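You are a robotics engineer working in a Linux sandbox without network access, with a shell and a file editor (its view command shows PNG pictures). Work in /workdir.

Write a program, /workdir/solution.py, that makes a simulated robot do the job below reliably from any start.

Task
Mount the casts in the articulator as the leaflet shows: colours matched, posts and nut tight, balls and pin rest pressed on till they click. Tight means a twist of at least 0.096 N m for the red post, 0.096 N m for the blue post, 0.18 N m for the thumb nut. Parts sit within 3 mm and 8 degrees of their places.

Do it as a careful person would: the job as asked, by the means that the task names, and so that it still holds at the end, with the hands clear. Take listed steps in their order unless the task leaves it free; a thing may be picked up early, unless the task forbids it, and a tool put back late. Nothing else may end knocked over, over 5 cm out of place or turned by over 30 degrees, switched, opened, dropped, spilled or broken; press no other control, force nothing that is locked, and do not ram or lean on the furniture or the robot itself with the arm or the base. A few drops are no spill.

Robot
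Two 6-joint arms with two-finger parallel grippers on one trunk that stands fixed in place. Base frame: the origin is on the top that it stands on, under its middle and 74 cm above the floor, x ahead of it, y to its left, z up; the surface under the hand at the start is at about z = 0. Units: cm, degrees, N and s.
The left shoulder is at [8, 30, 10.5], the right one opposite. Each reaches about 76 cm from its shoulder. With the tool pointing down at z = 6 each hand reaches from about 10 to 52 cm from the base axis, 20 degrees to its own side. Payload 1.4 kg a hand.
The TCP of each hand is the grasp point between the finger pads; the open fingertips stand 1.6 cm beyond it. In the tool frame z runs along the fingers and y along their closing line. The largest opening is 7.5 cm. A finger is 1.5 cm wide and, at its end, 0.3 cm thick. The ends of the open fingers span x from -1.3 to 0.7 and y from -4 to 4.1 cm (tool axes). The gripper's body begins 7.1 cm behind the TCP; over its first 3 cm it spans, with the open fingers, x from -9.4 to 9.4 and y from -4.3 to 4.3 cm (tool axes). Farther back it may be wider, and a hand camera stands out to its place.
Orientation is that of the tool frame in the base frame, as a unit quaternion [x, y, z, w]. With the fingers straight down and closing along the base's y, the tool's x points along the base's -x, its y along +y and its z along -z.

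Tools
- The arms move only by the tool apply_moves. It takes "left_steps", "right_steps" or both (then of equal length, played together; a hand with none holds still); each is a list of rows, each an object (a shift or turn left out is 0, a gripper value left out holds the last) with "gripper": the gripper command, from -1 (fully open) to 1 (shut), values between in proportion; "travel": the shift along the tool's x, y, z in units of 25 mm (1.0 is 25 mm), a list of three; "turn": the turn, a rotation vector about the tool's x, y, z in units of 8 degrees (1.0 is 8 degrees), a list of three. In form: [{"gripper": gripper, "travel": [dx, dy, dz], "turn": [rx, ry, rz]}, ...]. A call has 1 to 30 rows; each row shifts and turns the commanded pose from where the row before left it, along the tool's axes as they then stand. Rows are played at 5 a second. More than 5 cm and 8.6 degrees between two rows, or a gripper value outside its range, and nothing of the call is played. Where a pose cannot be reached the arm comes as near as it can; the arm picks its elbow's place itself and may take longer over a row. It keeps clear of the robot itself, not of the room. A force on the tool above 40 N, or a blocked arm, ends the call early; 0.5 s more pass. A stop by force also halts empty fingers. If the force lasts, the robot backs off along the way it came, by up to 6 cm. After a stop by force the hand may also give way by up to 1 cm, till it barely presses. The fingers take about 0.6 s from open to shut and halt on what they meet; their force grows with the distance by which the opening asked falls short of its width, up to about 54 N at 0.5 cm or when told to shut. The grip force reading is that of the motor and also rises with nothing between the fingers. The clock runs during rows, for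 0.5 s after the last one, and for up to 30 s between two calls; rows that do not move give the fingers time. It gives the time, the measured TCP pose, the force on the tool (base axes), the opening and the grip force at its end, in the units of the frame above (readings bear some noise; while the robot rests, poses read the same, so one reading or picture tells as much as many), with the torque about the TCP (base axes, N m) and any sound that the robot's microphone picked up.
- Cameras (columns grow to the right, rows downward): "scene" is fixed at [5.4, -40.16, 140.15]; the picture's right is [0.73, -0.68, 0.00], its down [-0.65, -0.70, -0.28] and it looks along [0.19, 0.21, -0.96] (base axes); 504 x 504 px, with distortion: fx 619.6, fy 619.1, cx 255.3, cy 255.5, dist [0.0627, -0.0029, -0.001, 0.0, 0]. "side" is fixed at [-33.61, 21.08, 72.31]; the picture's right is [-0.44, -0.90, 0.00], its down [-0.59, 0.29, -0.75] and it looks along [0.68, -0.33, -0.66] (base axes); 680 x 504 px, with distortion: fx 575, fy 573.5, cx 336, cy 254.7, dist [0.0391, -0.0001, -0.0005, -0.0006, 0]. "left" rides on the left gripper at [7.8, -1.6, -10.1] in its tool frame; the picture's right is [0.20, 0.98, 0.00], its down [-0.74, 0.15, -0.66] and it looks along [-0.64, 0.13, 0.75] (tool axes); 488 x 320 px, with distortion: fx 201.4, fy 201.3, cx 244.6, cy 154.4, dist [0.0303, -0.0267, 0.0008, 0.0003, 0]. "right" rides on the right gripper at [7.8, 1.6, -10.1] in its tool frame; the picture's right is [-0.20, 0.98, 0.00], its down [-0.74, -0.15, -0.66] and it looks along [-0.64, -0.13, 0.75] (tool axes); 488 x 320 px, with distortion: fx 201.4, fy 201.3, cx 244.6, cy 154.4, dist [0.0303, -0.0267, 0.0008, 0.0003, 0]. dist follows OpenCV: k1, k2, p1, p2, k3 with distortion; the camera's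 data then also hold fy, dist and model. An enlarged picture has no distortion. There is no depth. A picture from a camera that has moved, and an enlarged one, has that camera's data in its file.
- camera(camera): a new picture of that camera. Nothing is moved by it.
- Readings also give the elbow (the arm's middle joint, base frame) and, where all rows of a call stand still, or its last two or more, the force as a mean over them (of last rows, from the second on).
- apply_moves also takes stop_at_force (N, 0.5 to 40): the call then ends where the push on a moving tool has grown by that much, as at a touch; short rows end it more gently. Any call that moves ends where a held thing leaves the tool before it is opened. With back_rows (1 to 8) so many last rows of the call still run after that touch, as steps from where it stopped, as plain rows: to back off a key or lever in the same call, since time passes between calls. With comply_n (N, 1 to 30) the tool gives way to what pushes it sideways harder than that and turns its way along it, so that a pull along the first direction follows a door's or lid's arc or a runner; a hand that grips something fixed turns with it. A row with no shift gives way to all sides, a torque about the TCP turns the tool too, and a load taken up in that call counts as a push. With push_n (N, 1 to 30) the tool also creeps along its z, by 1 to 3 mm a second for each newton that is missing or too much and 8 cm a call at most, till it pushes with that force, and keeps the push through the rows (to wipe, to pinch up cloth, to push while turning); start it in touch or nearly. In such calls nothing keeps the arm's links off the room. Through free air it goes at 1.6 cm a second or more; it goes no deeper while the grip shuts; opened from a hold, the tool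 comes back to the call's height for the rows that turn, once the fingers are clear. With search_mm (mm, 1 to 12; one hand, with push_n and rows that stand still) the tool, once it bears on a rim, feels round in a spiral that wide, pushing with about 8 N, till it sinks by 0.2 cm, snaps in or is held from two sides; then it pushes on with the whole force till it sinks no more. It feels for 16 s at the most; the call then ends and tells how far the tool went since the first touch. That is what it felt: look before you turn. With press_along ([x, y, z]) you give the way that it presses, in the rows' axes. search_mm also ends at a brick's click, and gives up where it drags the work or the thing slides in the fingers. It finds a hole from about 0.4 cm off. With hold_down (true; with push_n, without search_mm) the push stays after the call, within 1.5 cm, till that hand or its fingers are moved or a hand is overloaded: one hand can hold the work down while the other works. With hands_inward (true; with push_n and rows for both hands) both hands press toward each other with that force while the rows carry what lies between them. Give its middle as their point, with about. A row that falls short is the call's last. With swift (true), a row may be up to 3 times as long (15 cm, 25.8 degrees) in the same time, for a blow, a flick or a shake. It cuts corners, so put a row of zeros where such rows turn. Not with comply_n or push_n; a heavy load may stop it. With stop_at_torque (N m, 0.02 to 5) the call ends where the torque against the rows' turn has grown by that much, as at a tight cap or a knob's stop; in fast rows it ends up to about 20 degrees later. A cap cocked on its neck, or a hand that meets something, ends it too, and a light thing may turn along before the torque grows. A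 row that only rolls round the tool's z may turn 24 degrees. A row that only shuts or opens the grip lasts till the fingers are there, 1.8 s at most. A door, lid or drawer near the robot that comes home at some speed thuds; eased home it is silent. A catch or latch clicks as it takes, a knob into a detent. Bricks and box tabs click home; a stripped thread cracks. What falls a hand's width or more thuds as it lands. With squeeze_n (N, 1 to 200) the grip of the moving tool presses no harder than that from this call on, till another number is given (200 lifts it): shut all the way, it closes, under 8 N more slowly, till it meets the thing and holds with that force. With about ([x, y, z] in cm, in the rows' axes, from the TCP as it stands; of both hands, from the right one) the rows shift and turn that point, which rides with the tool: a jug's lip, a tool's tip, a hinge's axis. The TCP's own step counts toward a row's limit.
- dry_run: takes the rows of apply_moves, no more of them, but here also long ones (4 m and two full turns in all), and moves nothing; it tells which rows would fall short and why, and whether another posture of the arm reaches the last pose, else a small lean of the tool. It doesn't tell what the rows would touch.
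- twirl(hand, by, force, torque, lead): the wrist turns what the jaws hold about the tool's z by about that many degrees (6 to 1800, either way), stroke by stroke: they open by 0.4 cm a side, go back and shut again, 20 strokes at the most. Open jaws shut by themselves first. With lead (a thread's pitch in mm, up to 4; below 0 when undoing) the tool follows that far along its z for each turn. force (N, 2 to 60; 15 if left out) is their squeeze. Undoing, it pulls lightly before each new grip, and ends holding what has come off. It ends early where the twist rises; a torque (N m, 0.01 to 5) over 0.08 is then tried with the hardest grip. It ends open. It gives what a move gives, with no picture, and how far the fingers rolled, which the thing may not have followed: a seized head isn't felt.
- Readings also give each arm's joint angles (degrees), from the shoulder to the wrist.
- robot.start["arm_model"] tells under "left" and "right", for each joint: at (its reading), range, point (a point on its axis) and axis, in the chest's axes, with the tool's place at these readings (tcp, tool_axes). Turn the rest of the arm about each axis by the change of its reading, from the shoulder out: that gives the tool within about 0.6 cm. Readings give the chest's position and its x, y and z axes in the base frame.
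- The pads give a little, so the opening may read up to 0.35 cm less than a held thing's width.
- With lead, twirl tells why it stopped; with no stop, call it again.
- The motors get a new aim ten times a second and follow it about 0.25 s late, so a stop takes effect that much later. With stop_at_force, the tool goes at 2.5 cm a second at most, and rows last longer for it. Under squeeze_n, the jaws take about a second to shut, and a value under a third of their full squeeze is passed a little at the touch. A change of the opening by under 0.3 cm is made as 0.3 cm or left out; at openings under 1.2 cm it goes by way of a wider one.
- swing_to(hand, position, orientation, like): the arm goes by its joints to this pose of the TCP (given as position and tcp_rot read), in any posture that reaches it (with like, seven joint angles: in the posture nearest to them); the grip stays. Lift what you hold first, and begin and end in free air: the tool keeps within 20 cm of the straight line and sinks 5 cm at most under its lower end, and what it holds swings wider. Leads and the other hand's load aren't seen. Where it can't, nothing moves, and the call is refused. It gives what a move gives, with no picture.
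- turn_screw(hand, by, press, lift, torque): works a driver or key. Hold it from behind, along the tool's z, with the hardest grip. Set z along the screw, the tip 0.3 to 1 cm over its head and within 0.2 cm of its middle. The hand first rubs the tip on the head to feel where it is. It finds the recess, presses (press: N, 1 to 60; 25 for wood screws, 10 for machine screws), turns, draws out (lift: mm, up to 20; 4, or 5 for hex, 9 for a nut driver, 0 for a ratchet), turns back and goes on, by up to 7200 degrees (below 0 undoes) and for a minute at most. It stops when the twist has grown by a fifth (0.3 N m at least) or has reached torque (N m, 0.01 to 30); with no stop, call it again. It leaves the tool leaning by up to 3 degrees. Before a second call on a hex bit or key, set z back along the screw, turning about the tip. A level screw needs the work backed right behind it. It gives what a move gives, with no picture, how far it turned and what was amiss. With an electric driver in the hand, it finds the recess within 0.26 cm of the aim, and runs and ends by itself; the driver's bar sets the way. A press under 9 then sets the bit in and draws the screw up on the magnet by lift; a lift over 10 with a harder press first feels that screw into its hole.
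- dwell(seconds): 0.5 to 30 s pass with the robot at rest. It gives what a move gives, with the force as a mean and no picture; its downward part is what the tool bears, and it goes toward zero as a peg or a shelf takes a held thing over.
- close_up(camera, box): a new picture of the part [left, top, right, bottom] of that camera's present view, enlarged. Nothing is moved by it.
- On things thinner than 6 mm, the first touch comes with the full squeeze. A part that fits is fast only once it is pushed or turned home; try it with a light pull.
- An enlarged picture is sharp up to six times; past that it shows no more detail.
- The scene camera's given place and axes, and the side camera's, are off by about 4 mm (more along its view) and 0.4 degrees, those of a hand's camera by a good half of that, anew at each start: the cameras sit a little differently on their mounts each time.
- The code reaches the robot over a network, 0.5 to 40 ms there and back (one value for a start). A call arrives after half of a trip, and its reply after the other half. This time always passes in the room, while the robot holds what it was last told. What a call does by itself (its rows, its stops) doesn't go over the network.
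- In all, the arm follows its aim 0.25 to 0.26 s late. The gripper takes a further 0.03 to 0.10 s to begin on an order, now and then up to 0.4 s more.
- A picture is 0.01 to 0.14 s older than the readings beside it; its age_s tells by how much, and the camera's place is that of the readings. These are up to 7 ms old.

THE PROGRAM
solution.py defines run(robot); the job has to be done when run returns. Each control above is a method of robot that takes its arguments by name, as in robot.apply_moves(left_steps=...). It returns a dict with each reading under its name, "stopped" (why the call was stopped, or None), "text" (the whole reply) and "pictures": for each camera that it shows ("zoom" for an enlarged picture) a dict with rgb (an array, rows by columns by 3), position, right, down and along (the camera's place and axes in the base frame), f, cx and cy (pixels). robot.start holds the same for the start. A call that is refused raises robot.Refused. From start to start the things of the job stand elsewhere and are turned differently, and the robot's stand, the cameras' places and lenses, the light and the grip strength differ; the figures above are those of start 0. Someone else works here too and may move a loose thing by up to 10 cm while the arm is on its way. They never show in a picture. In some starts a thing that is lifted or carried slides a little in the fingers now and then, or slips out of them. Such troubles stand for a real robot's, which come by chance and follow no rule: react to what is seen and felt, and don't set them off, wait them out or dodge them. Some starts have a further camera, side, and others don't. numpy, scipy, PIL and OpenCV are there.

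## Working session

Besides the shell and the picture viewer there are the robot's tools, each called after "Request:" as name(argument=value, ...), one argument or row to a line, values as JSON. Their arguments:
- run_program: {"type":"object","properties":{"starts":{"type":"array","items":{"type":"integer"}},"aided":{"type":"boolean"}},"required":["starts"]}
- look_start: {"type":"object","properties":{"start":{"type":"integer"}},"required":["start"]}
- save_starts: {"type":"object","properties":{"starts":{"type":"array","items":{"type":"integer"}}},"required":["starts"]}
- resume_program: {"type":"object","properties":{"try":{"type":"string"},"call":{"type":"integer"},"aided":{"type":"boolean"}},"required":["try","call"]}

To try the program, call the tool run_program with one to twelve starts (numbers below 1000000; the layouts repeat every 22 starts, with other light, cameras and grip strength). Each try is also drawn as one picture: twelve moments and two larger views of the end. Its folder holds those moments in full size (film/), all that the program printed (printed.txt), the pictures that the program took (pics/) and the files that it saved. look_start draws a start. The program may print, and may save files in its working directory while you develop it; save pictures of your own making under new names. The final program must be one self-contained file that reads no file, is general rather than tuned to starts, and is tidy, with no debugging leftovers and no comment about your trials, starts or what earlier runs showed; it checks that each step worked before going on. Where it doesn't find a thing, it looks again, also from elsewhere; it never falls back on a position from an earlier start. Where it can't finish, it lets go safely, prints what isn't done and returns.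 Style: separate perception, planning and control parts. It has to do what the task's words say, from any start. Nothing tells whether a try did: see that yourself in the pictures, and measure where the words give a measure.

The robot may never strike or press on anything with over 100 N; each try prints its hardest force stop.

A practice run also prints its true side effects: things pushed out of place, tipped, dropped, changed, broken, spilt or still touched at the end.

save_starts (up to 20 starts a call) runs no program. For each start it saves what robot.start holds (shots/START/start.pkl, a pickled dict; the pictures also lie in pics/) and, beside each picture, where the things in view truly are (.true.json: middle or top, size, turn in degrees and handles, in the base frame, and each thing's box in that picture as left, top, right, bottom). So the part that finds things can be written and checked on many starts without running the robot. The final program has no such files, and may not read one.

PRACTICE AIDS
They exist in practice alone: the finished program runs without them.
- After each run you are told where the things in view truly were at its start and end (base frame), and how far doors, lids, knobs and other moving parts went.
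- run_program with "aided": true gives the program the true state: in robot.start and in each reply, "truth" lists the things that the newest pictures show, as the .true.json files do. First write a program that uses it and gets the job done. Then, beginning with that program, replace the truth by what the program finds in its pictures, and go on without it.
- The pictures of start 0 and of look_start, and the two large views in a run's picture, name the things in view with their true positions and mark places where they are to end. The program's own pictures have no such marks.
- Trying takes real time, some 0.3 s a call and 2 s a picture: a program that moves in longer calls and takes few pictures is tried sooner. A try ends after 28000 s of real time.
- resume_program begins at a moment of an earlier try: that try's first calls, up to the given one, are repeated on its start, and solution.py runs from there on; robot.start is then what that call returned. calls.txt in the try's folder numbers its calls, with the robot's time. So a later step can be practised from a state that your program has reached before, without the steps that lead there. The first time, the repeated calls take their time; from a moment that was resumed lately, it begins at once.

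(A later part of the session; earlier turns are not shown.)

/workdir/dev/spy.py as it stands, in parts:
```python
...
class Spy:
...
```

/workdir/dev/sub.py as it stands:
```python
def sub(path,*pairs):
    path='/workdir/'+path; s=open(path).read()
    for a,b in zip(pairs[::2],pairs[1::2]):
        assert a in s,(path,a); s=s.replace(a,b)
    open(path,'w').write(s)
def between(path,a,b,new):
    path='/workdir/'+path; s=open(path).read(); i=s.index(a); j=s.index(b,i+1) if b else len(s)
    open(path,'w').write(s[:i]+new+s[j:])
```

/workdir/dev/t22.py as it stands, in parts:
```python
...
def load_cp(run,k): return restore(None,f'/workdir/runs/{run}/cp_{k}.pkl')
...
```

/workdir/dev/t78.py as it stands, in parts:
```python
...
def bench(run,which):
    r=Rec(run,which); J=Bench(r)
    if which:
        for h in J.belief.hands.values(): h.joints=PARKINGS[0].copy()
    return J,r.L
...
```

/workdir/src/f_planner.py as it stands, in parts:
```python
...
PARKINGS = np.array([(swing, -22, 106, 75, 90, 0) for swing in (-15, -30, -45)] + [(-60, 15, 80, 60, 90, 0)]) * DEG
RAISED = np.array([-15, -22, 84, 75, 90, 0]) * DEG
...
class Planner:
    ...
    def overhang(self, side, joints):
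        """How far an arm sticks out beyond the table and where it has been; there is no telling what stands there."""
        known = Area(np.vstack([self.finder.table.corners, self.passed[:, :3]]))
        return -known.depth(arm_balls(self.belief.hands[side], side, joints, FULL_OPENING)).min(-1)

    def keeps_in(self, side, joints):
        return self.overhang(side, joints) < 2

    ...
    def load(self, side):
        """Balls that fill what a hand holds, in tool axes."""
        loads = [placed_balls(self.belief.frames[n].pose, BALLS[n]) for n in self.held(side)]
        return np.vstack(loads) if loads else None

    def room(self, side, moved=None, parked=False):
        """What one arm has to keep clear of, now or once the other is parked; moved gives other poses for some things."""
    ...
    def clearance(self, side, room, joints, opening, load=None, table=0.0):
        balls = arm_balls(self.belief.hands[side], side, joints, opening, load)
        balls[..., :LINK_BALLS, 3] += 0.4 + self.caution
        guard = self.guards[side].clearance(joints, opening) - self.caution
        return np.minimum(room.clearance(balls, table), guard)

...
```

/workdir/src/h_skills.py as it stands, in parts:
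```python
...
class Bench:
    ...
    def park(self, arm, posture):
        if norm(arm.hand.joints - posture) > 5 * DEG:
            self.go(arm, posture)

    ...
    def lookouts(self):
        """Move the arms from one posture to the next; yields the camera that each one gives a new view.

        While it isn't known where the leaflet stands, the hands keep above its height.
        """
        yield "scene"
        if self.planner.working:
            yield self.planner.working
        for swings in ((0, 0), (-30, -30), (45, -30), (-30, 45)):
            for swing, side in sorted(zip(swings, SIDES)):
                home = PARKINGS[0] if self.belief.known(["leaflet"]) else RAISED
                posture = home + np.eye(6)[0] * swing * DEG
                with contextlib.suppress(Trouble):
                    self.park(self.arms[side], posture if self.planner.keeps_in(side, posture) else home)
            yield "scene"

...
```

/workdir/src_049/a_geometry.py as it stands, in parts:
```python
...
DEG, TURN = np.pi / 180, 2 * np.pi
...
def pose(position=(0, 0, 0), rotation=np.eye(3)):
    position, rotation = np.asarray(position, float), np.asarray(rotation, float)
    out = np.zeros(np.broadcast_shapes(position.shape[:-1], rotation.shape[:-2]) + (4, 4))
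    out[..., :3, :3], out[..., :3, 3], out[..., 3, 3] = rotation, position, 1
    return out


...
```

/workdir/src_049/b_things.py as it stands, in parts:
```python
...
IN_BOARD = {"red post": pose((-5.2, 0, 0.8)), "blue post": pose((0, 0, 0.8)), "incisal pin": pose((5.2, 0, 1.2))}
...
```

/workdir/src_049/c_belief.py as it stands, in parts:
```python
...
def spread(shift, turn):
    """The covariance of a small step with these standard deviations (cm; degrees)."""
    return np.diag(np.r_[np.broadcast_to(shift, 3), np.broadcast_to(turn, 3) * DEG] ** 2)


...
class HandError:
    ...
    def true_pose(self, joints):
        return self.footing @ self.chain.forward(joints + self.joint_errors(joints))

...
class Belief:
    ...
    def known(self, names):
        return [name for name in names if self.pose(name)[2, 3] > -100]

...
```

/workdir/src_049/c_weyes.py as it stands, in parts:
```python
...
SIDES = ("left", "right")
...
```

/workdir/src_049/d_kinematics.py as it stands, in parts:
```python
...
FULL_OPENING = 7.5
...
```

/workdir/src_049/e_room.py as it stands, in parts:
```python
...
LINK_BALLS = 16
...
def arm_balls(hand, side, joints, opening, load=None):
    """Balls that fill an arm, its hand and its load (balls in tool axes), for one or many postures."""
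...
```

View /workdir/pics/m1.png

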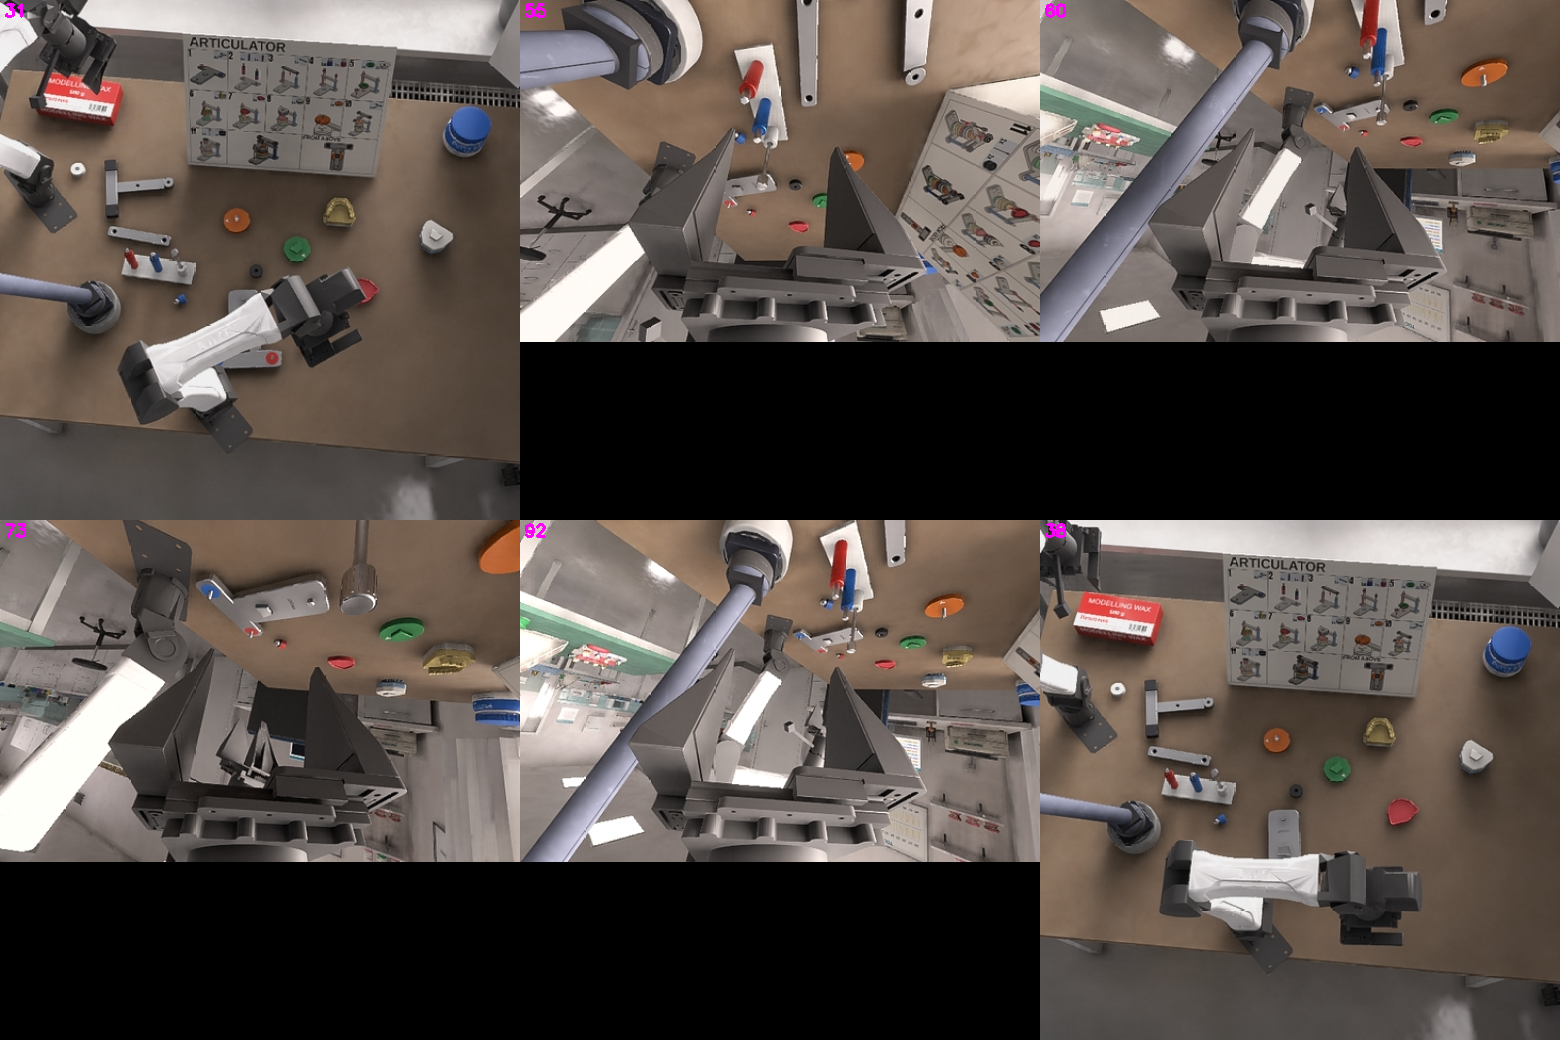

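```bash
cd /workdir && grep -n "^PARKINGS\|^RAISED\|^CAUTIONS" -A1 src/f_planner.py; sed -n 260,346p src/f_planner.py; cat dev/t22.py | head -20; awk '$1>=44 && $1<=54' runs/049_start238/calls.txt | cut -c1-150
```

```text
172:PARKINGS = np.array([(swing, -22, 106, 75, 90, 0) for swing in (-15, -30, -45)] + [(-60, 15, 80, 60, 90, 0)]) * DEG
173:RAISED = np.array([-15, -22, 84, 75, 90, 0]) * DEG
174:CAUTIONS = 0.6, 0.1, -0.4
175-RELAY_COST = 3.0

        def anywhere(joints):
            return self.clearance(side, room, joints, opening, load)

        def over_table(joints):
            return np.minimum(anywhere(joints), 2.5 + allowed - self.overhang(side, joints))

        allowed = max(self.overhang(side, np.array([hand.joints, goal])).max() + 0.5, 2)
        for clearance, margin in itertools.product((over_table, anywhere), (2.5, 1.2)):
            route = find_route(hand.joints, goal, clearance, draw, margin)
            if route is not None:
                return np.array(route)
        raise Trouble(f"the {side} arm finds no free way")

    def eased(self, side, T):
        """The posture for a pose, with the tool leaning outward as far as the wrist needs it."""
        hand = self.belief.hands[side]
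        axis = unit(np.cross(T[:3, 3] - hand.chain.foot, Z))
        joints, slack = hand.joints_for(np.array([turned(T, rot(a * DEG * axis), T[:3, 3]) for a in range(0, 50, 3)]))
        return joints[np.argmax(slack >= min(slack.max(), 2 * DEG))] if slack.max() > 0 else None

    def over(self, side, T, heights, opening):
        """The posture at the first of these heights over a pose that the arm reaches freely, or else at the last."""
        room, load = self.room(side), self.load(side)
        for height in heights:
            joints = self.eased(side, shifted(T, height * Z))
            if joints is not None and self.clearance(side, room, joints[None], opening, load)[0] > 0:
                break
        return joints

    def tool_costs(self, side, tools, openings, room, lift):
        """How bad each pose of the tool is for a hand that comes to it from above; inf where it won't do."""
        hand = self.belief.hands[side]
        costs = np.full(len(tools), np.inf)
        use = np.flatnonzero(tools[:, 2, 2] < -0.2)
        if not len(use):
            return costs
        ways = [hand.joints_for(shifted(tools[use], height * Z)) for height in (0, lift)]
        slack = np.min([s for _, s in ways], 0)
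        for opening in np.unique(openings[use][slack > 1.5 * DEG]):
            pick = np.flatnonzero((slack > 1.5 * DEG) & (openings[use] == opening))
            low, high = (q[pick] for q, _ in ways)
            free = self.clearance(side, room, low, opening, table=0.45)
            for share in (0.5, 1):
                still = free > 0.15
                if still.any():
                    free[still] = np.minimum(free[still], self.clearance(side, room, (low + share * (high - low))[still], opening))
            hidden = 2 * (1.2 - room.clearance(placed_balls(tools[use[pick]], SIGHT_LINE), np.inf)).clip(0, 1.5)
            risk = 0.5 / free.clip(0.1) + 6 * DEG / slack[pick] + 0.6 * self.overhang(side, low).clip(0)
            costs[use[pick]] = np.where(free > 0.15, risk + hidden, np.inf)
        return costs + np.arccos(-tools[:, 2, 2].clip(-1, 1)) / (40 * DEG)

    def grip_costs(self, side, name, grips, T, lift, among=None):
        """For each grip on a part at the pose T: how bad it is, and the best turn of it about the part."""
        turns = alike(name, T)
        among = np.arange(len(grips)) if among is None else np.flatnonzero(among)
        tools = T @ turns @ np.array([grips[k].pose for k in among])[:, None]
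        openings = np.repeat([grips[k].opening for k in among], len(turns))
        costs = np.full((len(grips), len(turns)), np.inf)
        room = self.room(side, {name: T}, parked=True)
        costs[among] = self.tool_costs(side, tools.reshape(-1, 4, 4), openings, room, lift).reshape(len(among), -1)
        costs += self.restless * self.random.random(costs.shape[0])[:, None]
        return costs.min(1) + [g.cost / 2 for g in grips], turns[costs.argmin(1)]

    def viewpoint(self, side, target, roll, distance=10):
        """A free posture from which a hand's camera sees a point, with the tool rolled by that much."""
        hand, room = self.belief.hands[side], self.room(side, parked=True)
        outward = np.arctan2(*(target - hand.chain.foot)[1::-1])
        for farther, lean in itertools.product((0, 4, 8, 14, 20), (10, 20, 30, 0, 40, 50, -10)):
            R = rot(outward * Z) @ rot(-lean * DEG * Y) @ DOWN @ rot(roll * DEG * Z)
            joints, slack = hand.joints_for(pose(target - R @ (4.9 - 0.29 * (distance + farther), 0, distance + farther), R))
            if slack > 3 * DEG and self.clearance(side, room, joints[None], FULL_OPENING)[0] > 4 and self.keeps_in(side, joints):
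                return joints
        return None

    def aside(self, side, joints, opening):
        """A free posture like this one, but with the camera swung round the tool for a second view."""
        hand = self.belief.hands[side]
        rolls = np.outer(np.array([55, 45, 35]) * DEG, [1, -1]).ravel() * np.sign(hand.joints[5] - joints[5] + 1e-6)
        postures = joints + np.outer(rolls, np.eye(6)[5])
        free = self.clearance(side, self.room(side), postures, opening, self.load(side))
        fine = (free > 1.2) & (hand.chain.slack(postures) > 1.5 * DEG)
        return postures[fine.argmax()] if fine.any() else None

    def approach(self, name, grips):
        """The hand and the grip that come best to just over a part, or None."""
        raised = [replace(g, pose=shifted(g.pose, 0.6 * Z)) for g in grips]
from t20 import *
class NoRobot: start=None
def load_cp(run,k): return restore(None,f'/workdir/runs/{run}/cp_{k}.pkl')
if __name__=='__main__':
    job=load_cp('035_start4',11); J=job.bench; b=J.belief
    for n in ('upper arm','leaflet'): T=b.pose(n); print(n,T[:3,3],yaw_of(T)/DEG)
    print([ (t['name'],t['centre'],t['yaw'],t['size']) for t in Spy.truth.values() if t['name']=='leaflet'])
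    why(J,'upper arm',b.pose('upper arm'),GRIPS['upper arm']+OFF_CENTRE_GRIPS['upper arm'])
    s=STEPS[11]; print('seat'); why(J,'upper arm',J.seat(s),GRIPS['upper arm'])
    for side in SIDES: print(side,J.planner.grip_costs(side,'upper arm',GRIPS['upper arm'],J.seat(s),s.entry+.7)[0])
44 74.2 s close_up
45 74.7 s close_up
46 75.2 s close_up
47 78.4 s apply_moves
48 79.1 s swing_to
49 80.8 s apply_moves
50 80.8 s close_up
51 83.1 s close_up
52 83.6 s close_up
53 83.8 s close_up
54 88.5 s apply_moves
```

```bash
cd /workdir && cat > dev/t91.py <<'E'
from t22 import *
job=load_cp('049_start238',0); J=job.bench; P=J.planner
for side in SIDES:
    for nm,home in (('tuck',PARKINGS[0]),('raised',RAISED),('out',np.array([-15,10,60,75,90,0])*DEG)):
        o=[]
        for sw in range(-60,91,15):
            q=home+np.eye(6)[0]*sw*DEG
            o.append('%d:%.0f/%.0f'%(sw,P.overhang(side,q),P.clearance(side,P.room(side,parked=True),q[None],FULL_OPENING)[0]))
        print(side,nm,*o)
print(J.belief.pose('scene camera')[:3,3], J.belief.pose('base')[:3,3])
for side in SIDES:
  for q in (PARKINGS[0],RAISED,np.array([-15,10,60,75,90,0])*DEG):
    b=arm_balls(J.belief.hands[side],side,q,FULL_OPENING); print(side,J.belief.hands[side].true_pose(q)[:3,3],(b[LINK_BALLS:,2]-b[LINK_BALLS:,3]).min())
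E
cd dev && python3 t91.py; sed -n 1,45p ../src/d_kinematics.py
```

```text
# ======================================================================================
# Planning: the arms' kinematics and room
# ======================================================================================

JOINTS = [0, 1, 3, 4, 5, 6]
DOWN = np.diag([-1.0, 1.0, -1.0])
FULL_OPENING = 7.5


def angle_about(axis, a, b):
    """The turn about an axis that takes direction a towards direction b."""
    return np.arctan2(np.cross(a, b) @ axis, (a * b).sum(-1) - (a @ axis) * (b @ axis))


class Chain:
    """One arm as the robot describes it: six turning joints, the middle three parallel."""

    def __init__(self, model, chest):
        self.rest = np.array(model["at"])[JOINTS] * DEG
        self.limits = np.array(model["range"])[JOINTS] * DEG
        self.points = np.array(model["point"])[JOINTS] + chest
        self.axes = unit(np.array(model["axis"])[JOINTS])
        self.tool = pose(np.array(model["tcp"]) + chest, rot(rotvec(np.array(model["tool_axes"]).T)))
        self.wrist = self.points[5] + self.axes[5] * ((self.points[4] - self.points[5]) @ self.axes[5])
        self.foot = self.points[0] * (1, 1, 0)
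        self.upper, self.fore = (v - v @ self.axes[1] * self.axes[1] for v in np.diff(self.points[1:4], axis=0))
        self.weights = {1: (12.4, self.points[1:3].mean(0)), 2: (8.5, self.points[2:4].mean(0)), 3: (4.6, self.points[4]),
                        4: (3.5, self.wrist), 5: (7.0, point(self.tool, (-3.5, 0, -9)))}

    def links(self, q):
        """How each link has moved from the rest posture: six poses for each posture."""
        out, T = [], np.eye(4)
        for j in range(6):
            R = rot((q[..., j, None] - self.rest[j]) * self.axes[j])
            T = T @ pose(self.points[j] - R @ self.points[j], R)
            out.append(T)
        return out

    def forward(self, q):
        return self.links(q)[5] @ self.tool

    def rates(self, q, at=(0, 0, 0)):
        """How fast a point of the tool shifts and turns (base axes) with each joint."""
        links = self.links(q)
        place = point(links[5] @ self.tool, at)Traceback (most recent call last):
  File "/workdir/dev/t91.py", line 8, in <module>
    o.append('%d:%.0f/%.0f'%(sw,P.overhang(side,q),P.clearance(side,P.room(side,parked=True),q[None],FULL_OPENING)[0]))
                                                                    ~~~~~~^^^^^^^^^^^^^^^^^^
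  File "sol", line 2030, in room
AttributeError: 'Finder' object has no attribute 'haunts'
```

```bash
cd /workdir && grep -n "def restore" -A22 dev/spy.py
```

```text
55:def restore(robot,path):
56-    _reg()
57-    u=type('U',(pickle.Unpickler,),{'persistent_load':lambda s,p:robot})(open(path,'rb'))
58-    job,Spy.n,Spy.truth=u.load(); return job
59-def seed_from_truth(job,start):
60-    import glob
61-    for f in glob.glob(f'/workdir/shots/{start}/pics/*.true.json'):
62-        for t in json.load(open(f))['things']: Spy.truth.setdefault(SHORT.get(t['name'],t['name']),t)
63-    a,b=(np.array(Spy.truth[n]['centre']) for n in('red post','blue post'))
64-    Spy.truth.setdefault('board',dict(centre=[b[0],b[1],2.1],yaw=np.arctan2(*(b-a)[1::-1])/DEG,tilt=0))
65-    for n,T in pickle.load(open('/workdir/dev/scenery.pkl','rb'))[start%22].items():
66-        if n in SCENERY and n not in Spy.truth: job.belief.put(n,None,T,spread(.1,.1))
67-    for n,t in Spy.truth.items():
68-        if n=='leaflet': job.belief.put(n,None,flat_pose(*t['centre'][:2],t['yaw']*DEG)@pose((0,-1.9,0))@stances(n)[0],spread(.1,.1))
69-        elif n in SHAPES:
70-            T=truth_pose(n); T[2,3]={'red post':.8,'blue post':.8,'incisal pin':1.2}.get(n,.9 if t['tilt']>45 else 0)
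71-            A=adjoint(inverse(pose((0,0,0),T[:3,:3])))
72-            job.belief.put(n,None,T,A@spread((.2,.2,.01),(.1,.1,0 if n in ROUND_PARTS and t['tilt']<45 else 1.5))@A.T+(spread(0,(2,2,0)) if n=='incisal pin' else 0))
73-        else: job.planner.obstacles.append((flat_pose(*t['centre'][:2],t['yaw']*DEG,t['centre'][2]),np.array(t['size'])/2+1,0))
74-def fresh(robot,path,done):
75-    """a new Bench from the truth kept in a checkpoint; the first `done` steps are mounted"""
76-    restore(robot,path); J=Bench(robot.proxy(start_of(start_number()))); seed_from_truth(J,start_number())
77-    for s in STEPS[:done]: J.belief.put(s.name,'base',pose(s.seat),spread(.05,(.5,.5,.5*(s.name not in ROUND_PARTS))))
```

```bash
cd /workdir && python3 - <<'E'
import sys; sys.path.insert(0,'dev')
from sub import *
sub('dev/spy.py',"job,Spy.n,Spy.truth=u.load(); return job","job,Spy.n,Spy.truth=u.load()\n    job.bench.finder.__dict__.setdefault('haunts',{(n,'board'):(T,spread((0.1,0.1,0.05),(0.7,0.7,0))) for n,T in IN_BOARD.items()}); return job")
E
cd dev && python3 t91.py
```

```text
left tuck -60:6/5 -45:0/5 -30:-5/5 -15:-3/5 0:-2/5 15:-0/5 30:0/5 45:1/5 60:1/5 75:-0/5 90:-1/5
left raised -60:6/5 -45:0/5 -30:-4/5 -15:-3/5 0:-2/5 15:-0/5 30:0/5 45:1/5 60:1/5 75:-0/5 90:-1/5
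left out -60:14/5 -45:11/5 -30:11/5 -15:10/5 0:6/5 15:-0/1 30:-8/1 45:-10/5 60:-10/5 75:-10/5 90:-10/5
right tuck -60:13/5 -45:7/5 -30:0/5 -15:-3/5 0:-1/5 15:1/5 30:2/5 45:3/5 60:3/5 75:3/5 90:2/5
right raised -60:13/5 -45:7/5 -30:0/5 -15:-3/5 0:-1/5 15:1/5 30:2/5 45:3/5 60:3/5 75:3/5 90:2/5
right out -60:21/5 -45:11/5 -30:1/5 -15:-6/5 0:-7/5 15:-7/5 30:-8/5 45:-8/5 60:-8/5 75:-8/5 90:-8/5
[  0.44 -53.84 139.82] [    0.     0. -1000.]
left [25.53 35.22 19.34] 17.717497263181084
left [29.17 36.2  30.97] 29.522633828972285
left [42.39 39.74 27.96] 26.541395637260432
right [ 25.54 -35.24  19.34] 17.63163634219181
right [ 29.17 -36.21  30.98] 29.387624184612914
right [ 42.4  -39.76  27.96] 26.37489821452909
```

```bash
cd /workdir && python3 - <<'E'
import sys; sys.path.insert(0,'dev')
from sub import *
sub('src/f_planner.py','''RAISED = np.array([-15, -22, 84, 75, 90, 0]) * DEG
''','''RAISED, STRETCHED = np.array([(-15, -22, 84, 75, 90, 0), (-15, 3, 60, 75, 90, 0)]) * DEG
''')
sub('src/h_skills.py','''        for swings in ((0, 0), (-30, -30), (45, -30), (-30, 45)):
            for swing, side in sorted(zip(swings, SIDES)):
                home = PARKINGS[0] if self.belief.known(["leaflet"]) else RAISED
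                posture = home + np.eye(6)[0] * swing * DEG
                with contextlib.suppress(Trouble):
                    self.park(self.arms[side], posture if self.planner.keeps_in(side, posture) else home)
''','''        for swings in ((0, 0), (-30, -30), (40, -30), (-30, 40), (75, 0), (0, 75)):
            for swing, side in sorted(zip(swings, SIDES)):
                home = PARKINGS[0] if self.belief.known(["leaflet"]) else RAISED
                postures = np.array([home, STRETCHED]) + np.eye(6)[0] * swing * DEG
                with contextlib.suppress(Trouble):
                    self.park(self.arms[side], [*postures[self.planner.keeps_in(side, postures)], home][0])
''')
E
python3 build.py; cat > dev/t91.py <<'E'
from t22 import *
for run in ('049_start238','049_start205','049_start217','049_start229'):
  job=load_cp(run,1); J=job.bench; P=J.planner
  for side in SIDES:
    for nm,home in (('tuck',PARKINGS[0]),('out',STRETCHED)):
        o=[]
        for sw in (-30,0,40,75):
            q=home+np.eye(6)[0]*sw*DEG
            o.append('%d:%.0f/%.0f'%(sw,P.overhang(side,q),P.clearance(side,P.room(side,parked=True),q[None],FULL_OPENING)[0]))
        print(side,nm,*o)
for q in (PARKINGS[0],RAISED,STRETCHED):
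    b=arm_balls(J.belief.hands[side],side,q,FULL_OPENING); print(side,J.belief.hands[side].true_pose(q)[:3,3],(b[LINK_BALLS:,2]-b[LINK_BALLS:,3]).min())
E
cd dev; python3 t91.py
```

```text
3272 lines
left tuck -30:-5/5 0:-3/5 40:-1/5 75:-2/5
left out -30:8/5 0:4/5 40:-11/5 75:-11/5
right tuck -30:-0/5 0:-1/5 40:2/5 75:2/5
right out -30:-0/5 0:-7/5 40:-8/5 75:-8/5
left tuck -30:11/5 0:-0/5 40:-3/5 75:-3/5
left out -30:19/5 0:7/5 40:-12/5 75:-12/5
right tuck -30:-0/5 0:-2/5 40:2/5 75:2/5
right out -30:0/5 0:-7/5 40:-8/5 75:-8/5
left tuck -30:-10/5 0:-8/5 40:-9/5 75:-12/5
left out -30:-4/5 0:-17/5 40:-18/5 75:-17/5
right tuck -30:-2/5 0:-6/5 40:-6/5 75:-7/5
right out -30:7/5 0:-9/5 40:-16/5 75:-15/5
left tuck -30:-13/5 0:-10/5 40:-7/5 75:-8/5
left out -30:-10/5 0:-17/5 40:-18/5 75:-17/5
right tuck -30:1/5 0:-3/5 40:1/1 75:1/5
right out -30:13/5 0:5/5 40:-9/3 75:-9/5
right [ 25.72 -34.97  18.92] 17.209194770957318
right [ 29.38 -35.99  30.38] 28.789006378480536
right [ 40.22 -38.95  31.71] 30.186790339053356
```

```bash
cd /workdir && for r in runs/04[789]_*; do echo "$(basename $r): $(grep -h 'stack yaw' $r/log.txt | sed 's/.*stack yaw //; s/ true /\//' | tr '\n' ' ') | $(grep -h '= orange plate' $r/log.txt | tail -1 | sed 's/.*true xy//; s/|.*//')"; done | cut -c1-220; ls runs/049_start225
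```

```text
047_start176: -8.8/-10 1.4/2 1.8/1  |  [-0.17  0.05] z [10.1, 13.2] yaw 1 tilt 0 
047_start177: -9.3/-9 4.2/5 2.9/3  |  [-0.05 -0.04] z [10.1, 13.2] yaw 3 tilt 0 
047_start179: -9.2/-9 -1.4/-1 1.7/2 -0.7/-1  |  [-0.07  0.05] z [10.1, 13.2] yaw -1 tilt 0 
047_start180: -6.5/-9 3.1/1 2.4/0  |  [ 0.06 -0.04] z [10.1, 13.2] yaw -1 tilt 0 
047_start184: -8.3/-10 2.0/2 1.6/0  |  [-0.07  0.02] z [10.1, 13.2] yaw 1 tilt 0 
047_start185: -9.3/-10 3.1/3 3.3/2  |  [0.1  0.06] z [10.1, 13.2] yaw 2 tilt 0 
047_start186: -8.3/-10 1.2/0 0.9/0  |  [-0.03  0.07] z [10.1, 13.2] yaw 1 tilt 0 
047_start187:  |  [-0.01  0.17] z [10.1, 13.2] yaw 0 tilt 0 
047_start188: -9.6/-10 -2.3/-1 1.8/2 -0.4/-1  |  [-0.16 -0.06] z [10.1, 13.2] yaw -1 tilt 0 
047_start189: -10.0/-9 0.5/3 0.2/1  |  [-0.04  0.05] z [10.1, 13.2] yaw 1 tilt 0 
047_start196: -8.3/-10 0.8/1 0.3/-1  |  [-0.09 -0.02] z [10.1, 13.2] yaw 0 tilt 0 
048_start184: -9.4/-10 2.0/2 1.4/0  |  [-0.07  0.02] z [10.1, 13.2] yaw 1 tilt 0 
048_start187: -9.9/-10 2.4/3 1.7/1  |  [0.02 0.08] z [10.1, 13.2] yaw 1 tilt 0 
048_start189: -9.8/-10 -0.5/1 2.3/3 1.0/1  |  [ 0.06 -0.04] z [10.1, 13.2] yaw 1 tilt 0 
048_start204: -9.1/-9 -2.3/-2 -2.3/1 -0.1/2 -0.1/2 -0.1/2 -0.2/0  |  [-0.11 -0.02] z [10.1, 13.2] yaw 0 tilt 0 
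048_start205:  |  [-0.09  0.19] z [10.1, 13.2] yaw 0 tilt 0 
048_start212: -9.4/-10 1.9/4 2.2/2  |  [ 0.   -0.01] z [10.1, 13.2] yaw 2 tilt 0 
048_start213: -8.5/-9 0.6/2 0.9/0  |  [0.06 0.02] z [10.1, 13.2] yaw 0 tilt 0 
048_start214: -9.3/-10 0.2/0 -1.5/-2  |  [-0.05  0.08] z [10.1, 13.2] yaw -2 tilt 0 
048_start215: -0.0/-10 3.7/4 3.2/2  |  [ 0.03 -0.04] z [10.1, 13.2] yaw 3 tilt 0 
048_start217:  | 
048_start219: -8.8/-9 2.6/3 1.7/1  |  [-0.04  0.11] z [10.1, 13.2] yaw 1 tilt 0 
049_start205:  |  [18.22 -3.57] z [0.0, 3.0] yaw -8 tilt 0 
049_start217:  |  [-0.27  0.17] z [11.1, 14.1] yaw 104 tilt 0 
049_start220: -8.6/-10 5.2/5 5.8/5 5.8/6 5.5/4 5.7/6 6.2/5 6.2/6  |  [-0.    0.06] z [10.1, 13.2] yaw 5 tilt 0 
049_start221: -8.3/-10 1.8/2 -0.1/0  |  [-0.04 -0.04] z [10.1, 13.2] yaw 0 tilt 0 
049_start223: -8.8/-9 4.0/4 2.8/2  |  [ 0.05 -0.02] z [10.1, 13.2] yaw 2 tilt 0 
049_start224: -5.0/-10 5.4/3 5.5/2 5.1/3 5.1/2 4.6/3 4.9/2 4.3/4  |  [0.05 0.06] z [10.1, 13.2] yaw 3 tilt 0 
049_start225: -9.3/-9 4.8/7 5.0/5 4.8/6 5.3/5 5.4/7 5.6/6 5.8/7  |  [0.02 0.06] z [10.1, 13.2] yaw 7 tilt 0 
049_start229: -9.4/-9 2.4/3 1.6/2  |  [-0.05  0.11] z [10.1, 13.2] yaw 2 tilt 0 
049_start230: -8.4/-10 1.7/1 0.9/-1  |  [-0.04 -0.07] z [10.1, 13.2] yaw 0 tilt 0 
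049_start232: -10.1/-10 1.8/3 1.2/1  |  [ 0.04 -0.04] z [10.1, 13.2] yaw 1 tilt 0 
049_start238: -8.8/-9 3.4/4 2.8/2  |  [-0.16  0.04] z [10.1, 13.2] yaw 3 tilt 0 
calls.txt
cp_0.pkl
cp_1.pkl
cp_10.pkl
cp_11.pkl
cp_12.pkl
cp_13.pkl
cp_14.pkl
cp_2.pkl
cp_3.pkl
cp_4.pkl
cp_5.pkl
cp_6.pkl
cp_7.pkl
cp_8.pkl
cp_9.pkl
film
film.png
log.txt
looks
pics
printed.txt
solution.py
```

```bash
cd /workdir && for s in 225 220 221; do echo == $s; grep -h "stroke\|stack yaw" runs/049_start$s/log.txt | awk '/stack yaw/&&!f{f=1; print p2; print p1} f{print} {p2=p1;p1=$0}' | cut -c1-110; done
```

```text
== 225
[870 1148s]    stroke 188 sq 20 push 0 Tz 0.100 togo 0.77 [12.1, 13.7] -9
[876 1163s]    stroke 188 sq 20 push 0 Tz 0.040 togo 0.25 [12.1, 13.7] -9
[878 1163s]    stack yaw -9.3 true -9
[884 1175s]    stroke -101 sq 200 push -2.0 Tz -0.080 togo 0.53 [12.1, 13.7] 7
[886 1175s]    stack yaw 4.8 true 7
[892 1190s]    stroke 198 sq 200 push 14.0 Tz 0.280 togo -0.02 [12.0, 13.7] 5
[899 1198s]    stroke 50 sq 200 push 14.0 Tz 0.450 togo -0.16 [12.0, 13.7] 5
[901 1198s]    stack yaw 5.0 true 5
[907 1208s]    stroke -90 sq 200 push 0 Tz -0.100 togo 0.25 [12.1, 13.7] 6
[909 1208s]    stack yaw 4.8 true 6
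[917 1221s]    stroke 135 sq 200 push 14.0 Tz 0.470 togo -0.12 [12.0, 13.7] 5
[924 1228s]    stroke 50 sq 200 push 14.0 Tz 0.540 togo -0.26 [12.0, 13.7] 5
[926 1228s]    stack yaw 5.3 true 5
[932 1238s]    stroke -90 sq 200 push 0 Tz -0.070 togo 0.25 [12.1, 13.7] 7
[934 1238s]    stack yaw 5.4 true 7
[941 1250s]    stroke 135 sq 200 push 14.0 Tz 0.560 togo -0.12 [12.0, 13.7] 6
[947 1257s]    stroke 50 sq 200 push 14.0 Tz 0.490 togo -0.26 [12.0, 13.7] 6
[949 1257s]    stack yaw 5.6 true 6
[956 1267s]    stroke -90 sq 200 push 0 Tz -0.050 togo 0.25 [12.1, 13.7] 7
[958 1267s]    stack yaw 5.8 true 7
[965 1283s]    stroke 135 sq 200 push 14.0 Tz 0.540 togo -0.12 [12.0, 13.7] 6
[972 1290s]    stroke 50 sq 200 push 14.0 Tz 0.360 togo -0.26 [12.0, 13.7] 5
== 220
[769 1073s]    stroke 188 sq 20 push 0 Tz 0.100 togo 0.77 [12.1, 13.7] -10
[775 1088s]    stroke 188 sq 20 push 0 Tz 0.090 togo 0.25 [12.1, 13.7] -10
[777 1088s]    stack yaw -8.6 true -10
[784 1099s]    stroke -97 sq 200 push -2.0 Tz -0.070 togo 0.52 [12.1, 13.7] 5
[786 1099s]    stack yaw 5.2 true 5
[793 1116s]    stroke 198 sq 200 push 14.0 Tz 0.380 togo -0.03 [12.0, 13.7] 5
[799 1123s]    stroke 50 sq 200 push 14.0 Tz 0.490 togo -0.17 [12.0, 13.7] 5
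[801 1123s]    stack yaw 5.8 true 5
[806 1132s]    stroke -90 sq 200 push 0 Tz -0.110 togo 0.25 [12.1, 13.7] 6
[808 1132s]    stack yaw 5.8 true 6
[816 1145s]    stroke 135 sq 200 push 4.666666666666667 Tz 0.630 togo -0.12 [12.0, 13.7] 4
[822 1152s]    stroke 50 sq 200 push 4.666666666666667 Tz 0.440 togo -0.26 [12.0, 13.7] 4
[824 1152s]    stack yaw 5.5 true 4
[830 1163s]    stroke -90 sq 200 push 0 Tz -0.070 togo 0.25 [12.1, 13.7] 6
[832 1163s]    stack yaw 5.7 true 6
[839 1175s]    stroke 135 sq 200 push 4.666666666666667 Tz 1.130 togo -0.12 [12.0, 13.7] 5
[847 1184s]    stroke 50 sq 200 push 4.666666666666667 Tz 0.640 togo -0.26 [12.0, 13.7] 5
[849 1184s]    stack yaw 6.2 true 5
[855 1194s]    stroke -90 sq 200 push 0 Tz -0.150 togo 0.25 [12.0, 13.7] 6
[857 1194s]    stack yaw 6.2 true 6
[863 1205s]    stroke 135 sq 200 push 14.0 Tz 0.830 togo -0.12 [12.0, 13.7] 4
[869 1213s]    stroke 50 sq 200 push 14.0 Tz 0.950 togo -0.26 [12.0, 13.7] 4
== 221
[829 1088s]    stroke 138 sq 20 push 0 Tz 0.100 togo 0.63 [12.1, 13.7] -10
[836 1101s]    stroke 138 sq 20 push 0 Tz 0.000 togo 0.25 [12.1, 13.7] -10
[838 1101s]    stack yaw -8.3 true -10
[845 1117s]    stroke -95 sq 200 push -2.0 Tz -0.060 togo 0.51 [12.1, 13.7] 2
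[847 1117s]    stack yaw 1.8 true 2
[854 1133s]    stroke 144 sq 200 push 14.0 Tz 0.080 togo 0.11 [12.1, 13.7] 1
[862 1143s]    stroke 86 sq 200 push 14.0 Tz 0.510 togo -0.12 [12.0, 13.7] 0
[870 1152s]    stroke 50 sq 200 push 14.0 Tz 0.520 togo -0.26 [12.0, 13.7] 0
[872 1152s]    stack yaw -0.1 true 0
```

```bash
cd /workdir && for s in 048_start215 049_start224 049_start225 047_start180; do echo == $s; grep -h -B3 "stack yaw" runs/$s/log.txt | grep -v "stroke\|^--" | head -9 | cut -c1-190; done; grep -h "stroke" runs/049_start22[0-5]/log.txt | grep -A2 "togo [45]\.[0-9]* \[12" | head -14 | cut -c1-100
```

```text
== 048_start215
[831 1082s]      surprise upper cast as left sees it 23
[831 1082s]     look l upper arm m0.75 l38 d0.17 | upper cast m0.51 l39 d0.27 | thumb nut m0.82 l21 d0.07 | base m0.69 l27 d0.05
[832 1082s]     look s upper arm m0.86 l2 d0.09 | upper cast m0.00 l0 d0.03 | thumb nut m0.00 l0 d0.02 | base m0.51 l14 d0.22
[832 1082s]    stack yaw -0.0 true -10
[839 1095s]     look l upper arm m0.67 l45 d0.09 | upper cast m0.50 l32 d0.12 | thumb nut m0.73 l22 d0.10 | base m0.82 l30 d0.10
[840 1095s]     look s upper arm m0.71 l3 d0.08 | upper cast m0.00 l0 d0.02 | thumb nut m0.00 l0 d0.02 | base m0.56 l15 d0.34
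[840 1095s]    stack yaw 3.7 true 4
[854 1121s]     look l upper arm m0.72 l41 d0.03 | upper cast m0.49 l32 d0.04 | thumb nut m0.74 l22 d0.03 | base m0.68 l26 d0.03
[855 1121s]     look s upper arm m0.80 l3 d0.27 | upper cast m0.00 l0 d0.01 | thumb nut m0.00 l0 d0.01 | base m0.53 l14 d0.20
== 049_start224
[940 1218s]     look l upper arm m0.83 l24 d0.04 | upper cast m0.73 l27 d0.15 | thumb nut m0.86 l20 d0.12 | base m0.33 l0 d0.03
[941 1218s]     look s upper arm m0.00 l0 d0.10 | upper cast m0.00 l0 d0.10 | thumb nut m0.00 l0 d0.09 | base m0.36 l11 d0.54
[941 1218s]    stack yaw -5.0 true -10
[949 1230s]     look l upper arm m0.85 l27 d0.08 | upper cast m0.58 l27 d0.18 | thumb nut m0.85 l19 d0.14 | base m0.00 l0 d0.07
[950 1230s]     look s upper arm m0.00 l0 d0.04 | upper cast m0.00 l0 d0.04 | thumb nut m0.00 l0 d0.04 | base m0.33 l13 d0.55
[950 1230s]    stack yaw 5.4 true 3
[964 1257s]     look l upper arm m0.86 l20 d0.03 | upper cast m0.73 l27 d0.13 | thumb nut m0.82 l19 d0.03 | base m0.49 l0 d0.01
[965 1257s]     look s upper arm m0.00 l0 d0.08 | upper cast m0.00 l0 d0.08 | thumb nut m0.00 l0 d0.07 | base m0.33 l11 d0.38
[965 1257s]    stack yaw 5.5 true 2
== 049_start225
[877 1163s]     look l upper arm m0.81 l32 d0.06 | upper cast m0.70 l26 d0.12 | thumb nut m0.82 l19 d0.12 | base m0.80 l18 d0.17
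[878 1163s]     look s upper arm m0.93 l5 d0.35 | upper cast m0.00 l0 d0.02 | thumb nut m0.00 l0 d0.02 | base m0.50 l22 d1.24
[878 1163s]    stack yaw -9.3 true -9
[885 1175s]     look l upper arm m0.78 l30 d0.05 | upper cast m0.60 l25 d0.16 | thumb nut m0.84 l20 d0.19 | base m0.39 l17 d0.04
[886 1175s]      surprise base as scene sees it 27
[886 1175s]     look s upper arm m0.95 l5 d0.06 | upper cast m0.00 l0 d0.02 | thumb nut m0.00 l0 d0.02 | base m0.49 l18 d0.26
[886 1175s]    stack yaw 4.8 true 7
[900 1198s]     look l upper arm m0.79 l30 d0.04 | upper cast m0.67 l25 d0.05 | thumb nut m0.82 l18 d0.13 | base m0.77 l18 d0.04
[901 1198s]     look s upper arm m0.89 l5 d0.10 | upper cast m0.00 l0 d0.02 | thumb nut m0.00 l0 d0.02 | base m0.45 l20 d1.19
== 047_start180
[878 1147s]     look l upper arm m0.86 l21 d0.05 | upper cast m0.70 l27 d0.18 | thumb nut m0.87 l21 d0.19 | base m0.00 l1 d0.01
[879 1147s]     look s upper arm m0.76 l40 d0.16 | upper cast m0.63 l18 d0.07 | thumb nut m0.73 l3 d0.14 | base m0.78 l45 d0.17
[879 1147s]    stack yaw -6.5 true -9
[885 1156s]     look l upper arm m0.87 l23 d0.03 | upper cast m0.48 l29 d0.22 | thumb nut m0.83 l20 d0.11 | base m0.01 l1 d0.01
[886 1156s]     look s upper arm m0.75 l40 d0.17 | upper cast m0.63 l11 d0.35 | thumb nut m0.88 l3 d0.50 | base m0.69 l44 d0.09
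[886 1156s]    stack yaw 3.1 true 1
[901 1183s]     look l upper arm m0.81 l20 d0.04 | upper cast m0.54 l28 d0.13 | thumb nut m0.85 l20 d0.09 | base m0.00 l1 d0.01
[902 1183s]     look s upper arm m0.75 l42 d0.09 | upper cast m0.61 l11 d0.07 | thumb nut m0.81 l3 d0.27 | base m0.67 l44 d0.08
[902 1183s]    stack yaw 2.4 true 0
[714 934s]    stroke 188 sq 20 push 0 Tz 0.070 togo 5.48 [12.6, 14.2] -4
[720 950s]    stroke 188 sq 20 push 0 Tz 0.070 togo 4.95 [12.5, 14.1] -6
[726 965s]    stroke 188 sq 20 push 0 Tz 0.130 togo 4.43 [12.5, 14.1] -7
[733 981s]    stroke 188 sq 20 push 0 Tz 0.090 togo 3.91 [12.4, 14.0] -8
[739 996s]    stroke 188 sq 20 push 0 Tz 0.110 togo 3.39 [12.4, 14.0] -9
--
[756 934s]    stroke 138 sq 20 push 0 Tz 0.100 togo 5.62 [12.6, 14.2] -2
[761 945s]    stroke 138 sq 20 push 0 Tz 0.080 togo 5.23 [12.6, 14.2] -3
[767 957s]    stroke 138 sq 20 push 0 Tz 0.060 togo 4.85 [12.5, 14.1] -5
[774 970s]    stroke 138 sq 20 push 0 Tz 0.100 togo 4.47 [12.5, 14.1] -6
[779 981s]    stroke 138 sq 20 push 0 Tz 0.060 togo 4.08 [12.5, 14.1] -6
[784 992s]    stroke 138 sq 20 push 0 Tz 0.100 togo 3.70 [12.4, 14.0] -7
[789 1003s]    stroke 138 sq 20 push 0 Tz 0.120 togo 3.32 [12.4, 14.0] -7
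--
```

```bash
cd /workdir && sed -n 23,68p src/c_belief.py && sed -n 149,160p src/c_belief.py && sed -n 45,95p src/d_kinematics.py | grep -n "def " && cat dev/t20.py | head -12; grep -n "def crop" -A10 dev/*.py | head -16
```

```text
class HandError:
    """How a hand's true pose differs from its reading.

    The values are a shift and a lean of the arm's foot, then for each joint an offset, its give
    under the arm's weight and a wandering rest. Play in the gears is followed from the readings.
    """
    GIVE = np.array([0, 0.045, 0.045, 0.3, 0.5, 0]) * DEG
    WANDER = np.array([0.07, 0.06, 0.08, 0.15, 0.13, 0.15]) * DEG
    PRIOR = np.r_[1.1, 0.9, 0.5, np.array([0.7, 0.7, 0.7, 0.6, 0.6, 3.0, 3.0, 3.5]) * DEG, 0.5 * GIVE, WANDER]
    PLAY = np.array([0.12, 0, 0, 0.04, 0.05, 0.02]) * DEG

    def __init__(self, chain, at, joints):
        self.chain, self.at, self.values = chain, at, np.zeros(len(self.PRIOR))
        self.wandering = slice(at.stop - 6, at.stop)
        self.joints, self.play = joints, np.zeros(6)

    @property
    def footing(self):
        return shifted(turned(np.eye(4), rot(np.r_[self.values[3:5], 0]), self.chain.foot), self.values[:3])

    def joint_errors(self, joints):
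        offsets, give, wander = self.values[5:].reshape(3, 6)
        return offsets + (self.GIVE + give) * self.chain.torques(joints) + wander

    def true_pose(self, joints):
        return self.footing @ self.chain.forward(joints + self.joint_errors(joints))

    def joints_for(self, T):
        """The joint readings at which the hand is truly at T, and the room left in their range."""
        joints, slack = self.chain.solve(inverse(self.footing) @ T)
        joints = joints - self.joint_errors(joints - self.values[5:11])
        return joints, np.where(slack < -0.9, slack, self.chain.slack(joints))

    @property
    def pose(self):
        return self.true_pose(self.joints + self.play)

    def slope(self):
        """How a step of the true pose, in its own axes, depends on the values."""
        T = self.pose
        of_foot = adjoint(inverse(shifted(T, -self.chain.foot)))[:, :5]
        rates = self.chain.rates(self.joints + self.joint_errors(self.joints))
        rates = np.vstack([T[:3, :3].T @ rates[:3], T[:3, :3].T @ rates[3:]])
        return np.hstack([of_foot, rates, rates * self.chain.torques(self.joints), rates])


    def follow(self, side, reading):
        """Take a hand's new reading."""
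        hand = self.hands[side]
        joints = read_joints(hand.chain, reading, side)
        way = norm((joints - hand.joints) * JOINT_WEIGHTS)
        hand.play = np.clip(hand.play - (joints - hand.joints), -hand.PLAY, hand.PLAY)
        hand.joints = joints
        kept = np.exp(-(way + min(10 * way, 2)) / 20)
        hand.values[-6:] *= kept
        self._fade(hand.wandering, kept, np.diag(hand.WANDER ** 2))

    def root(self, name):
6:    def torques(self, q):
16:    def slack(self, q):
22:    def within(self, q, margin=0.3 * DEG):
25:    def solve(self, T):
from feas import *
def why(J,name,T,grips,parking=PARKINGS[0],top=4):
    P=J.planner; P.parking=parking
    for side in SIDES:
        G=[(g,tn) for g in grips for tn in alike(name,T)]; tools=np.array([T@tn@g.pose for g,tn in G]); h=J.belief.hands[side]
        q,sl=h.joints_for(tools); op=grips[0].opening
        gd=P.guards[side].clearance(q,op); cl=P.room(side,{name:T},True).clearance(arm_balls(h,side,q,op),.45)
        sc=np.minimum(np.minimum(gd-.5,cl),sl/DEG/5)
        for k in np.argsort(-sc)[:top]: print(side,'guard %.2f room %.2f slack %.1f'%(gd[k],cl[k],sl[k]/DEG),(q[k]/DEG).round(),tools[k][:3,2])
if __name__=='__main__':
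    J=J0(11); print({n:J.belief.pose(n)[:2,3].round() for n in SHAPES if norm(J.belief.pose(n)[:2,3]-(12,-22))<20})
    why(J,'thumb nut',J.belief.pose('thumb nut'),GRIPS['thumb nut'])
dev/fake.py:6:def crop(p,box,size):
dev/fake.py-7-    """emulated close_up of the pinhole picture p, whose f is `scale` times the lens's"""
dev/fake.py-8-    k=size[0]/(box[2]-box[0]); s=p.get('scale',1); q=k/s
dev/fake.py-9-    M=np.array([[q,0,(0.5*q-.5)-box[0]*k],[0,q,(0.5*q-.5)-box[1]*k]])
dev/fake.py-10-    src=p['rgb'] if q>.7 else cv2.GaussianBlur(p['rgb'],(0,0),.4/q)
dev/fake.py-11-    return dict(p,rgb=cv2.warpAffine(src,M,tuple(size),flags=cv2.INTER_LINEAR),f=p['f']*q,cx=p['cx']*q-box[0]*k,cy=p['cy']*q-box[1]*k)
dev/fake.py-12-class Fake:
dev/fake.py-13-    def __init__(s,n):
dev/fake.py-14-        d=os.path.dirname(sorted(glob.glob(f'/workdir/runs/*_start{n}/data.pkl'))[-1]); s.D=D=pickle.load(open(d+'/data.pkl','rb')); s.start=D['start']; s.n=n; s.shots=0
dev/fake.py-15-        o=D['over']; cache=d+'/even.npy'
dev/fake.py-16-        if os.path.exists(cache):
--
dev/fake_old.py:6:def crop(p,box,size):
dev/fake_old.py-7-    """emulated close_up of the pinhole picture p, whose f is `scale` times the lens's"""
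dev/fake_old.py-8-    k=size[0]/(box[2]-box[0]); s=p.get('scale',1); q=k/s
dev/fake_old.py-9-    M=np.array([[q,0,(0.5*q-.5)-box[0]*k],[0,q,(0.5*q-.5)-box[1]*k]])
```

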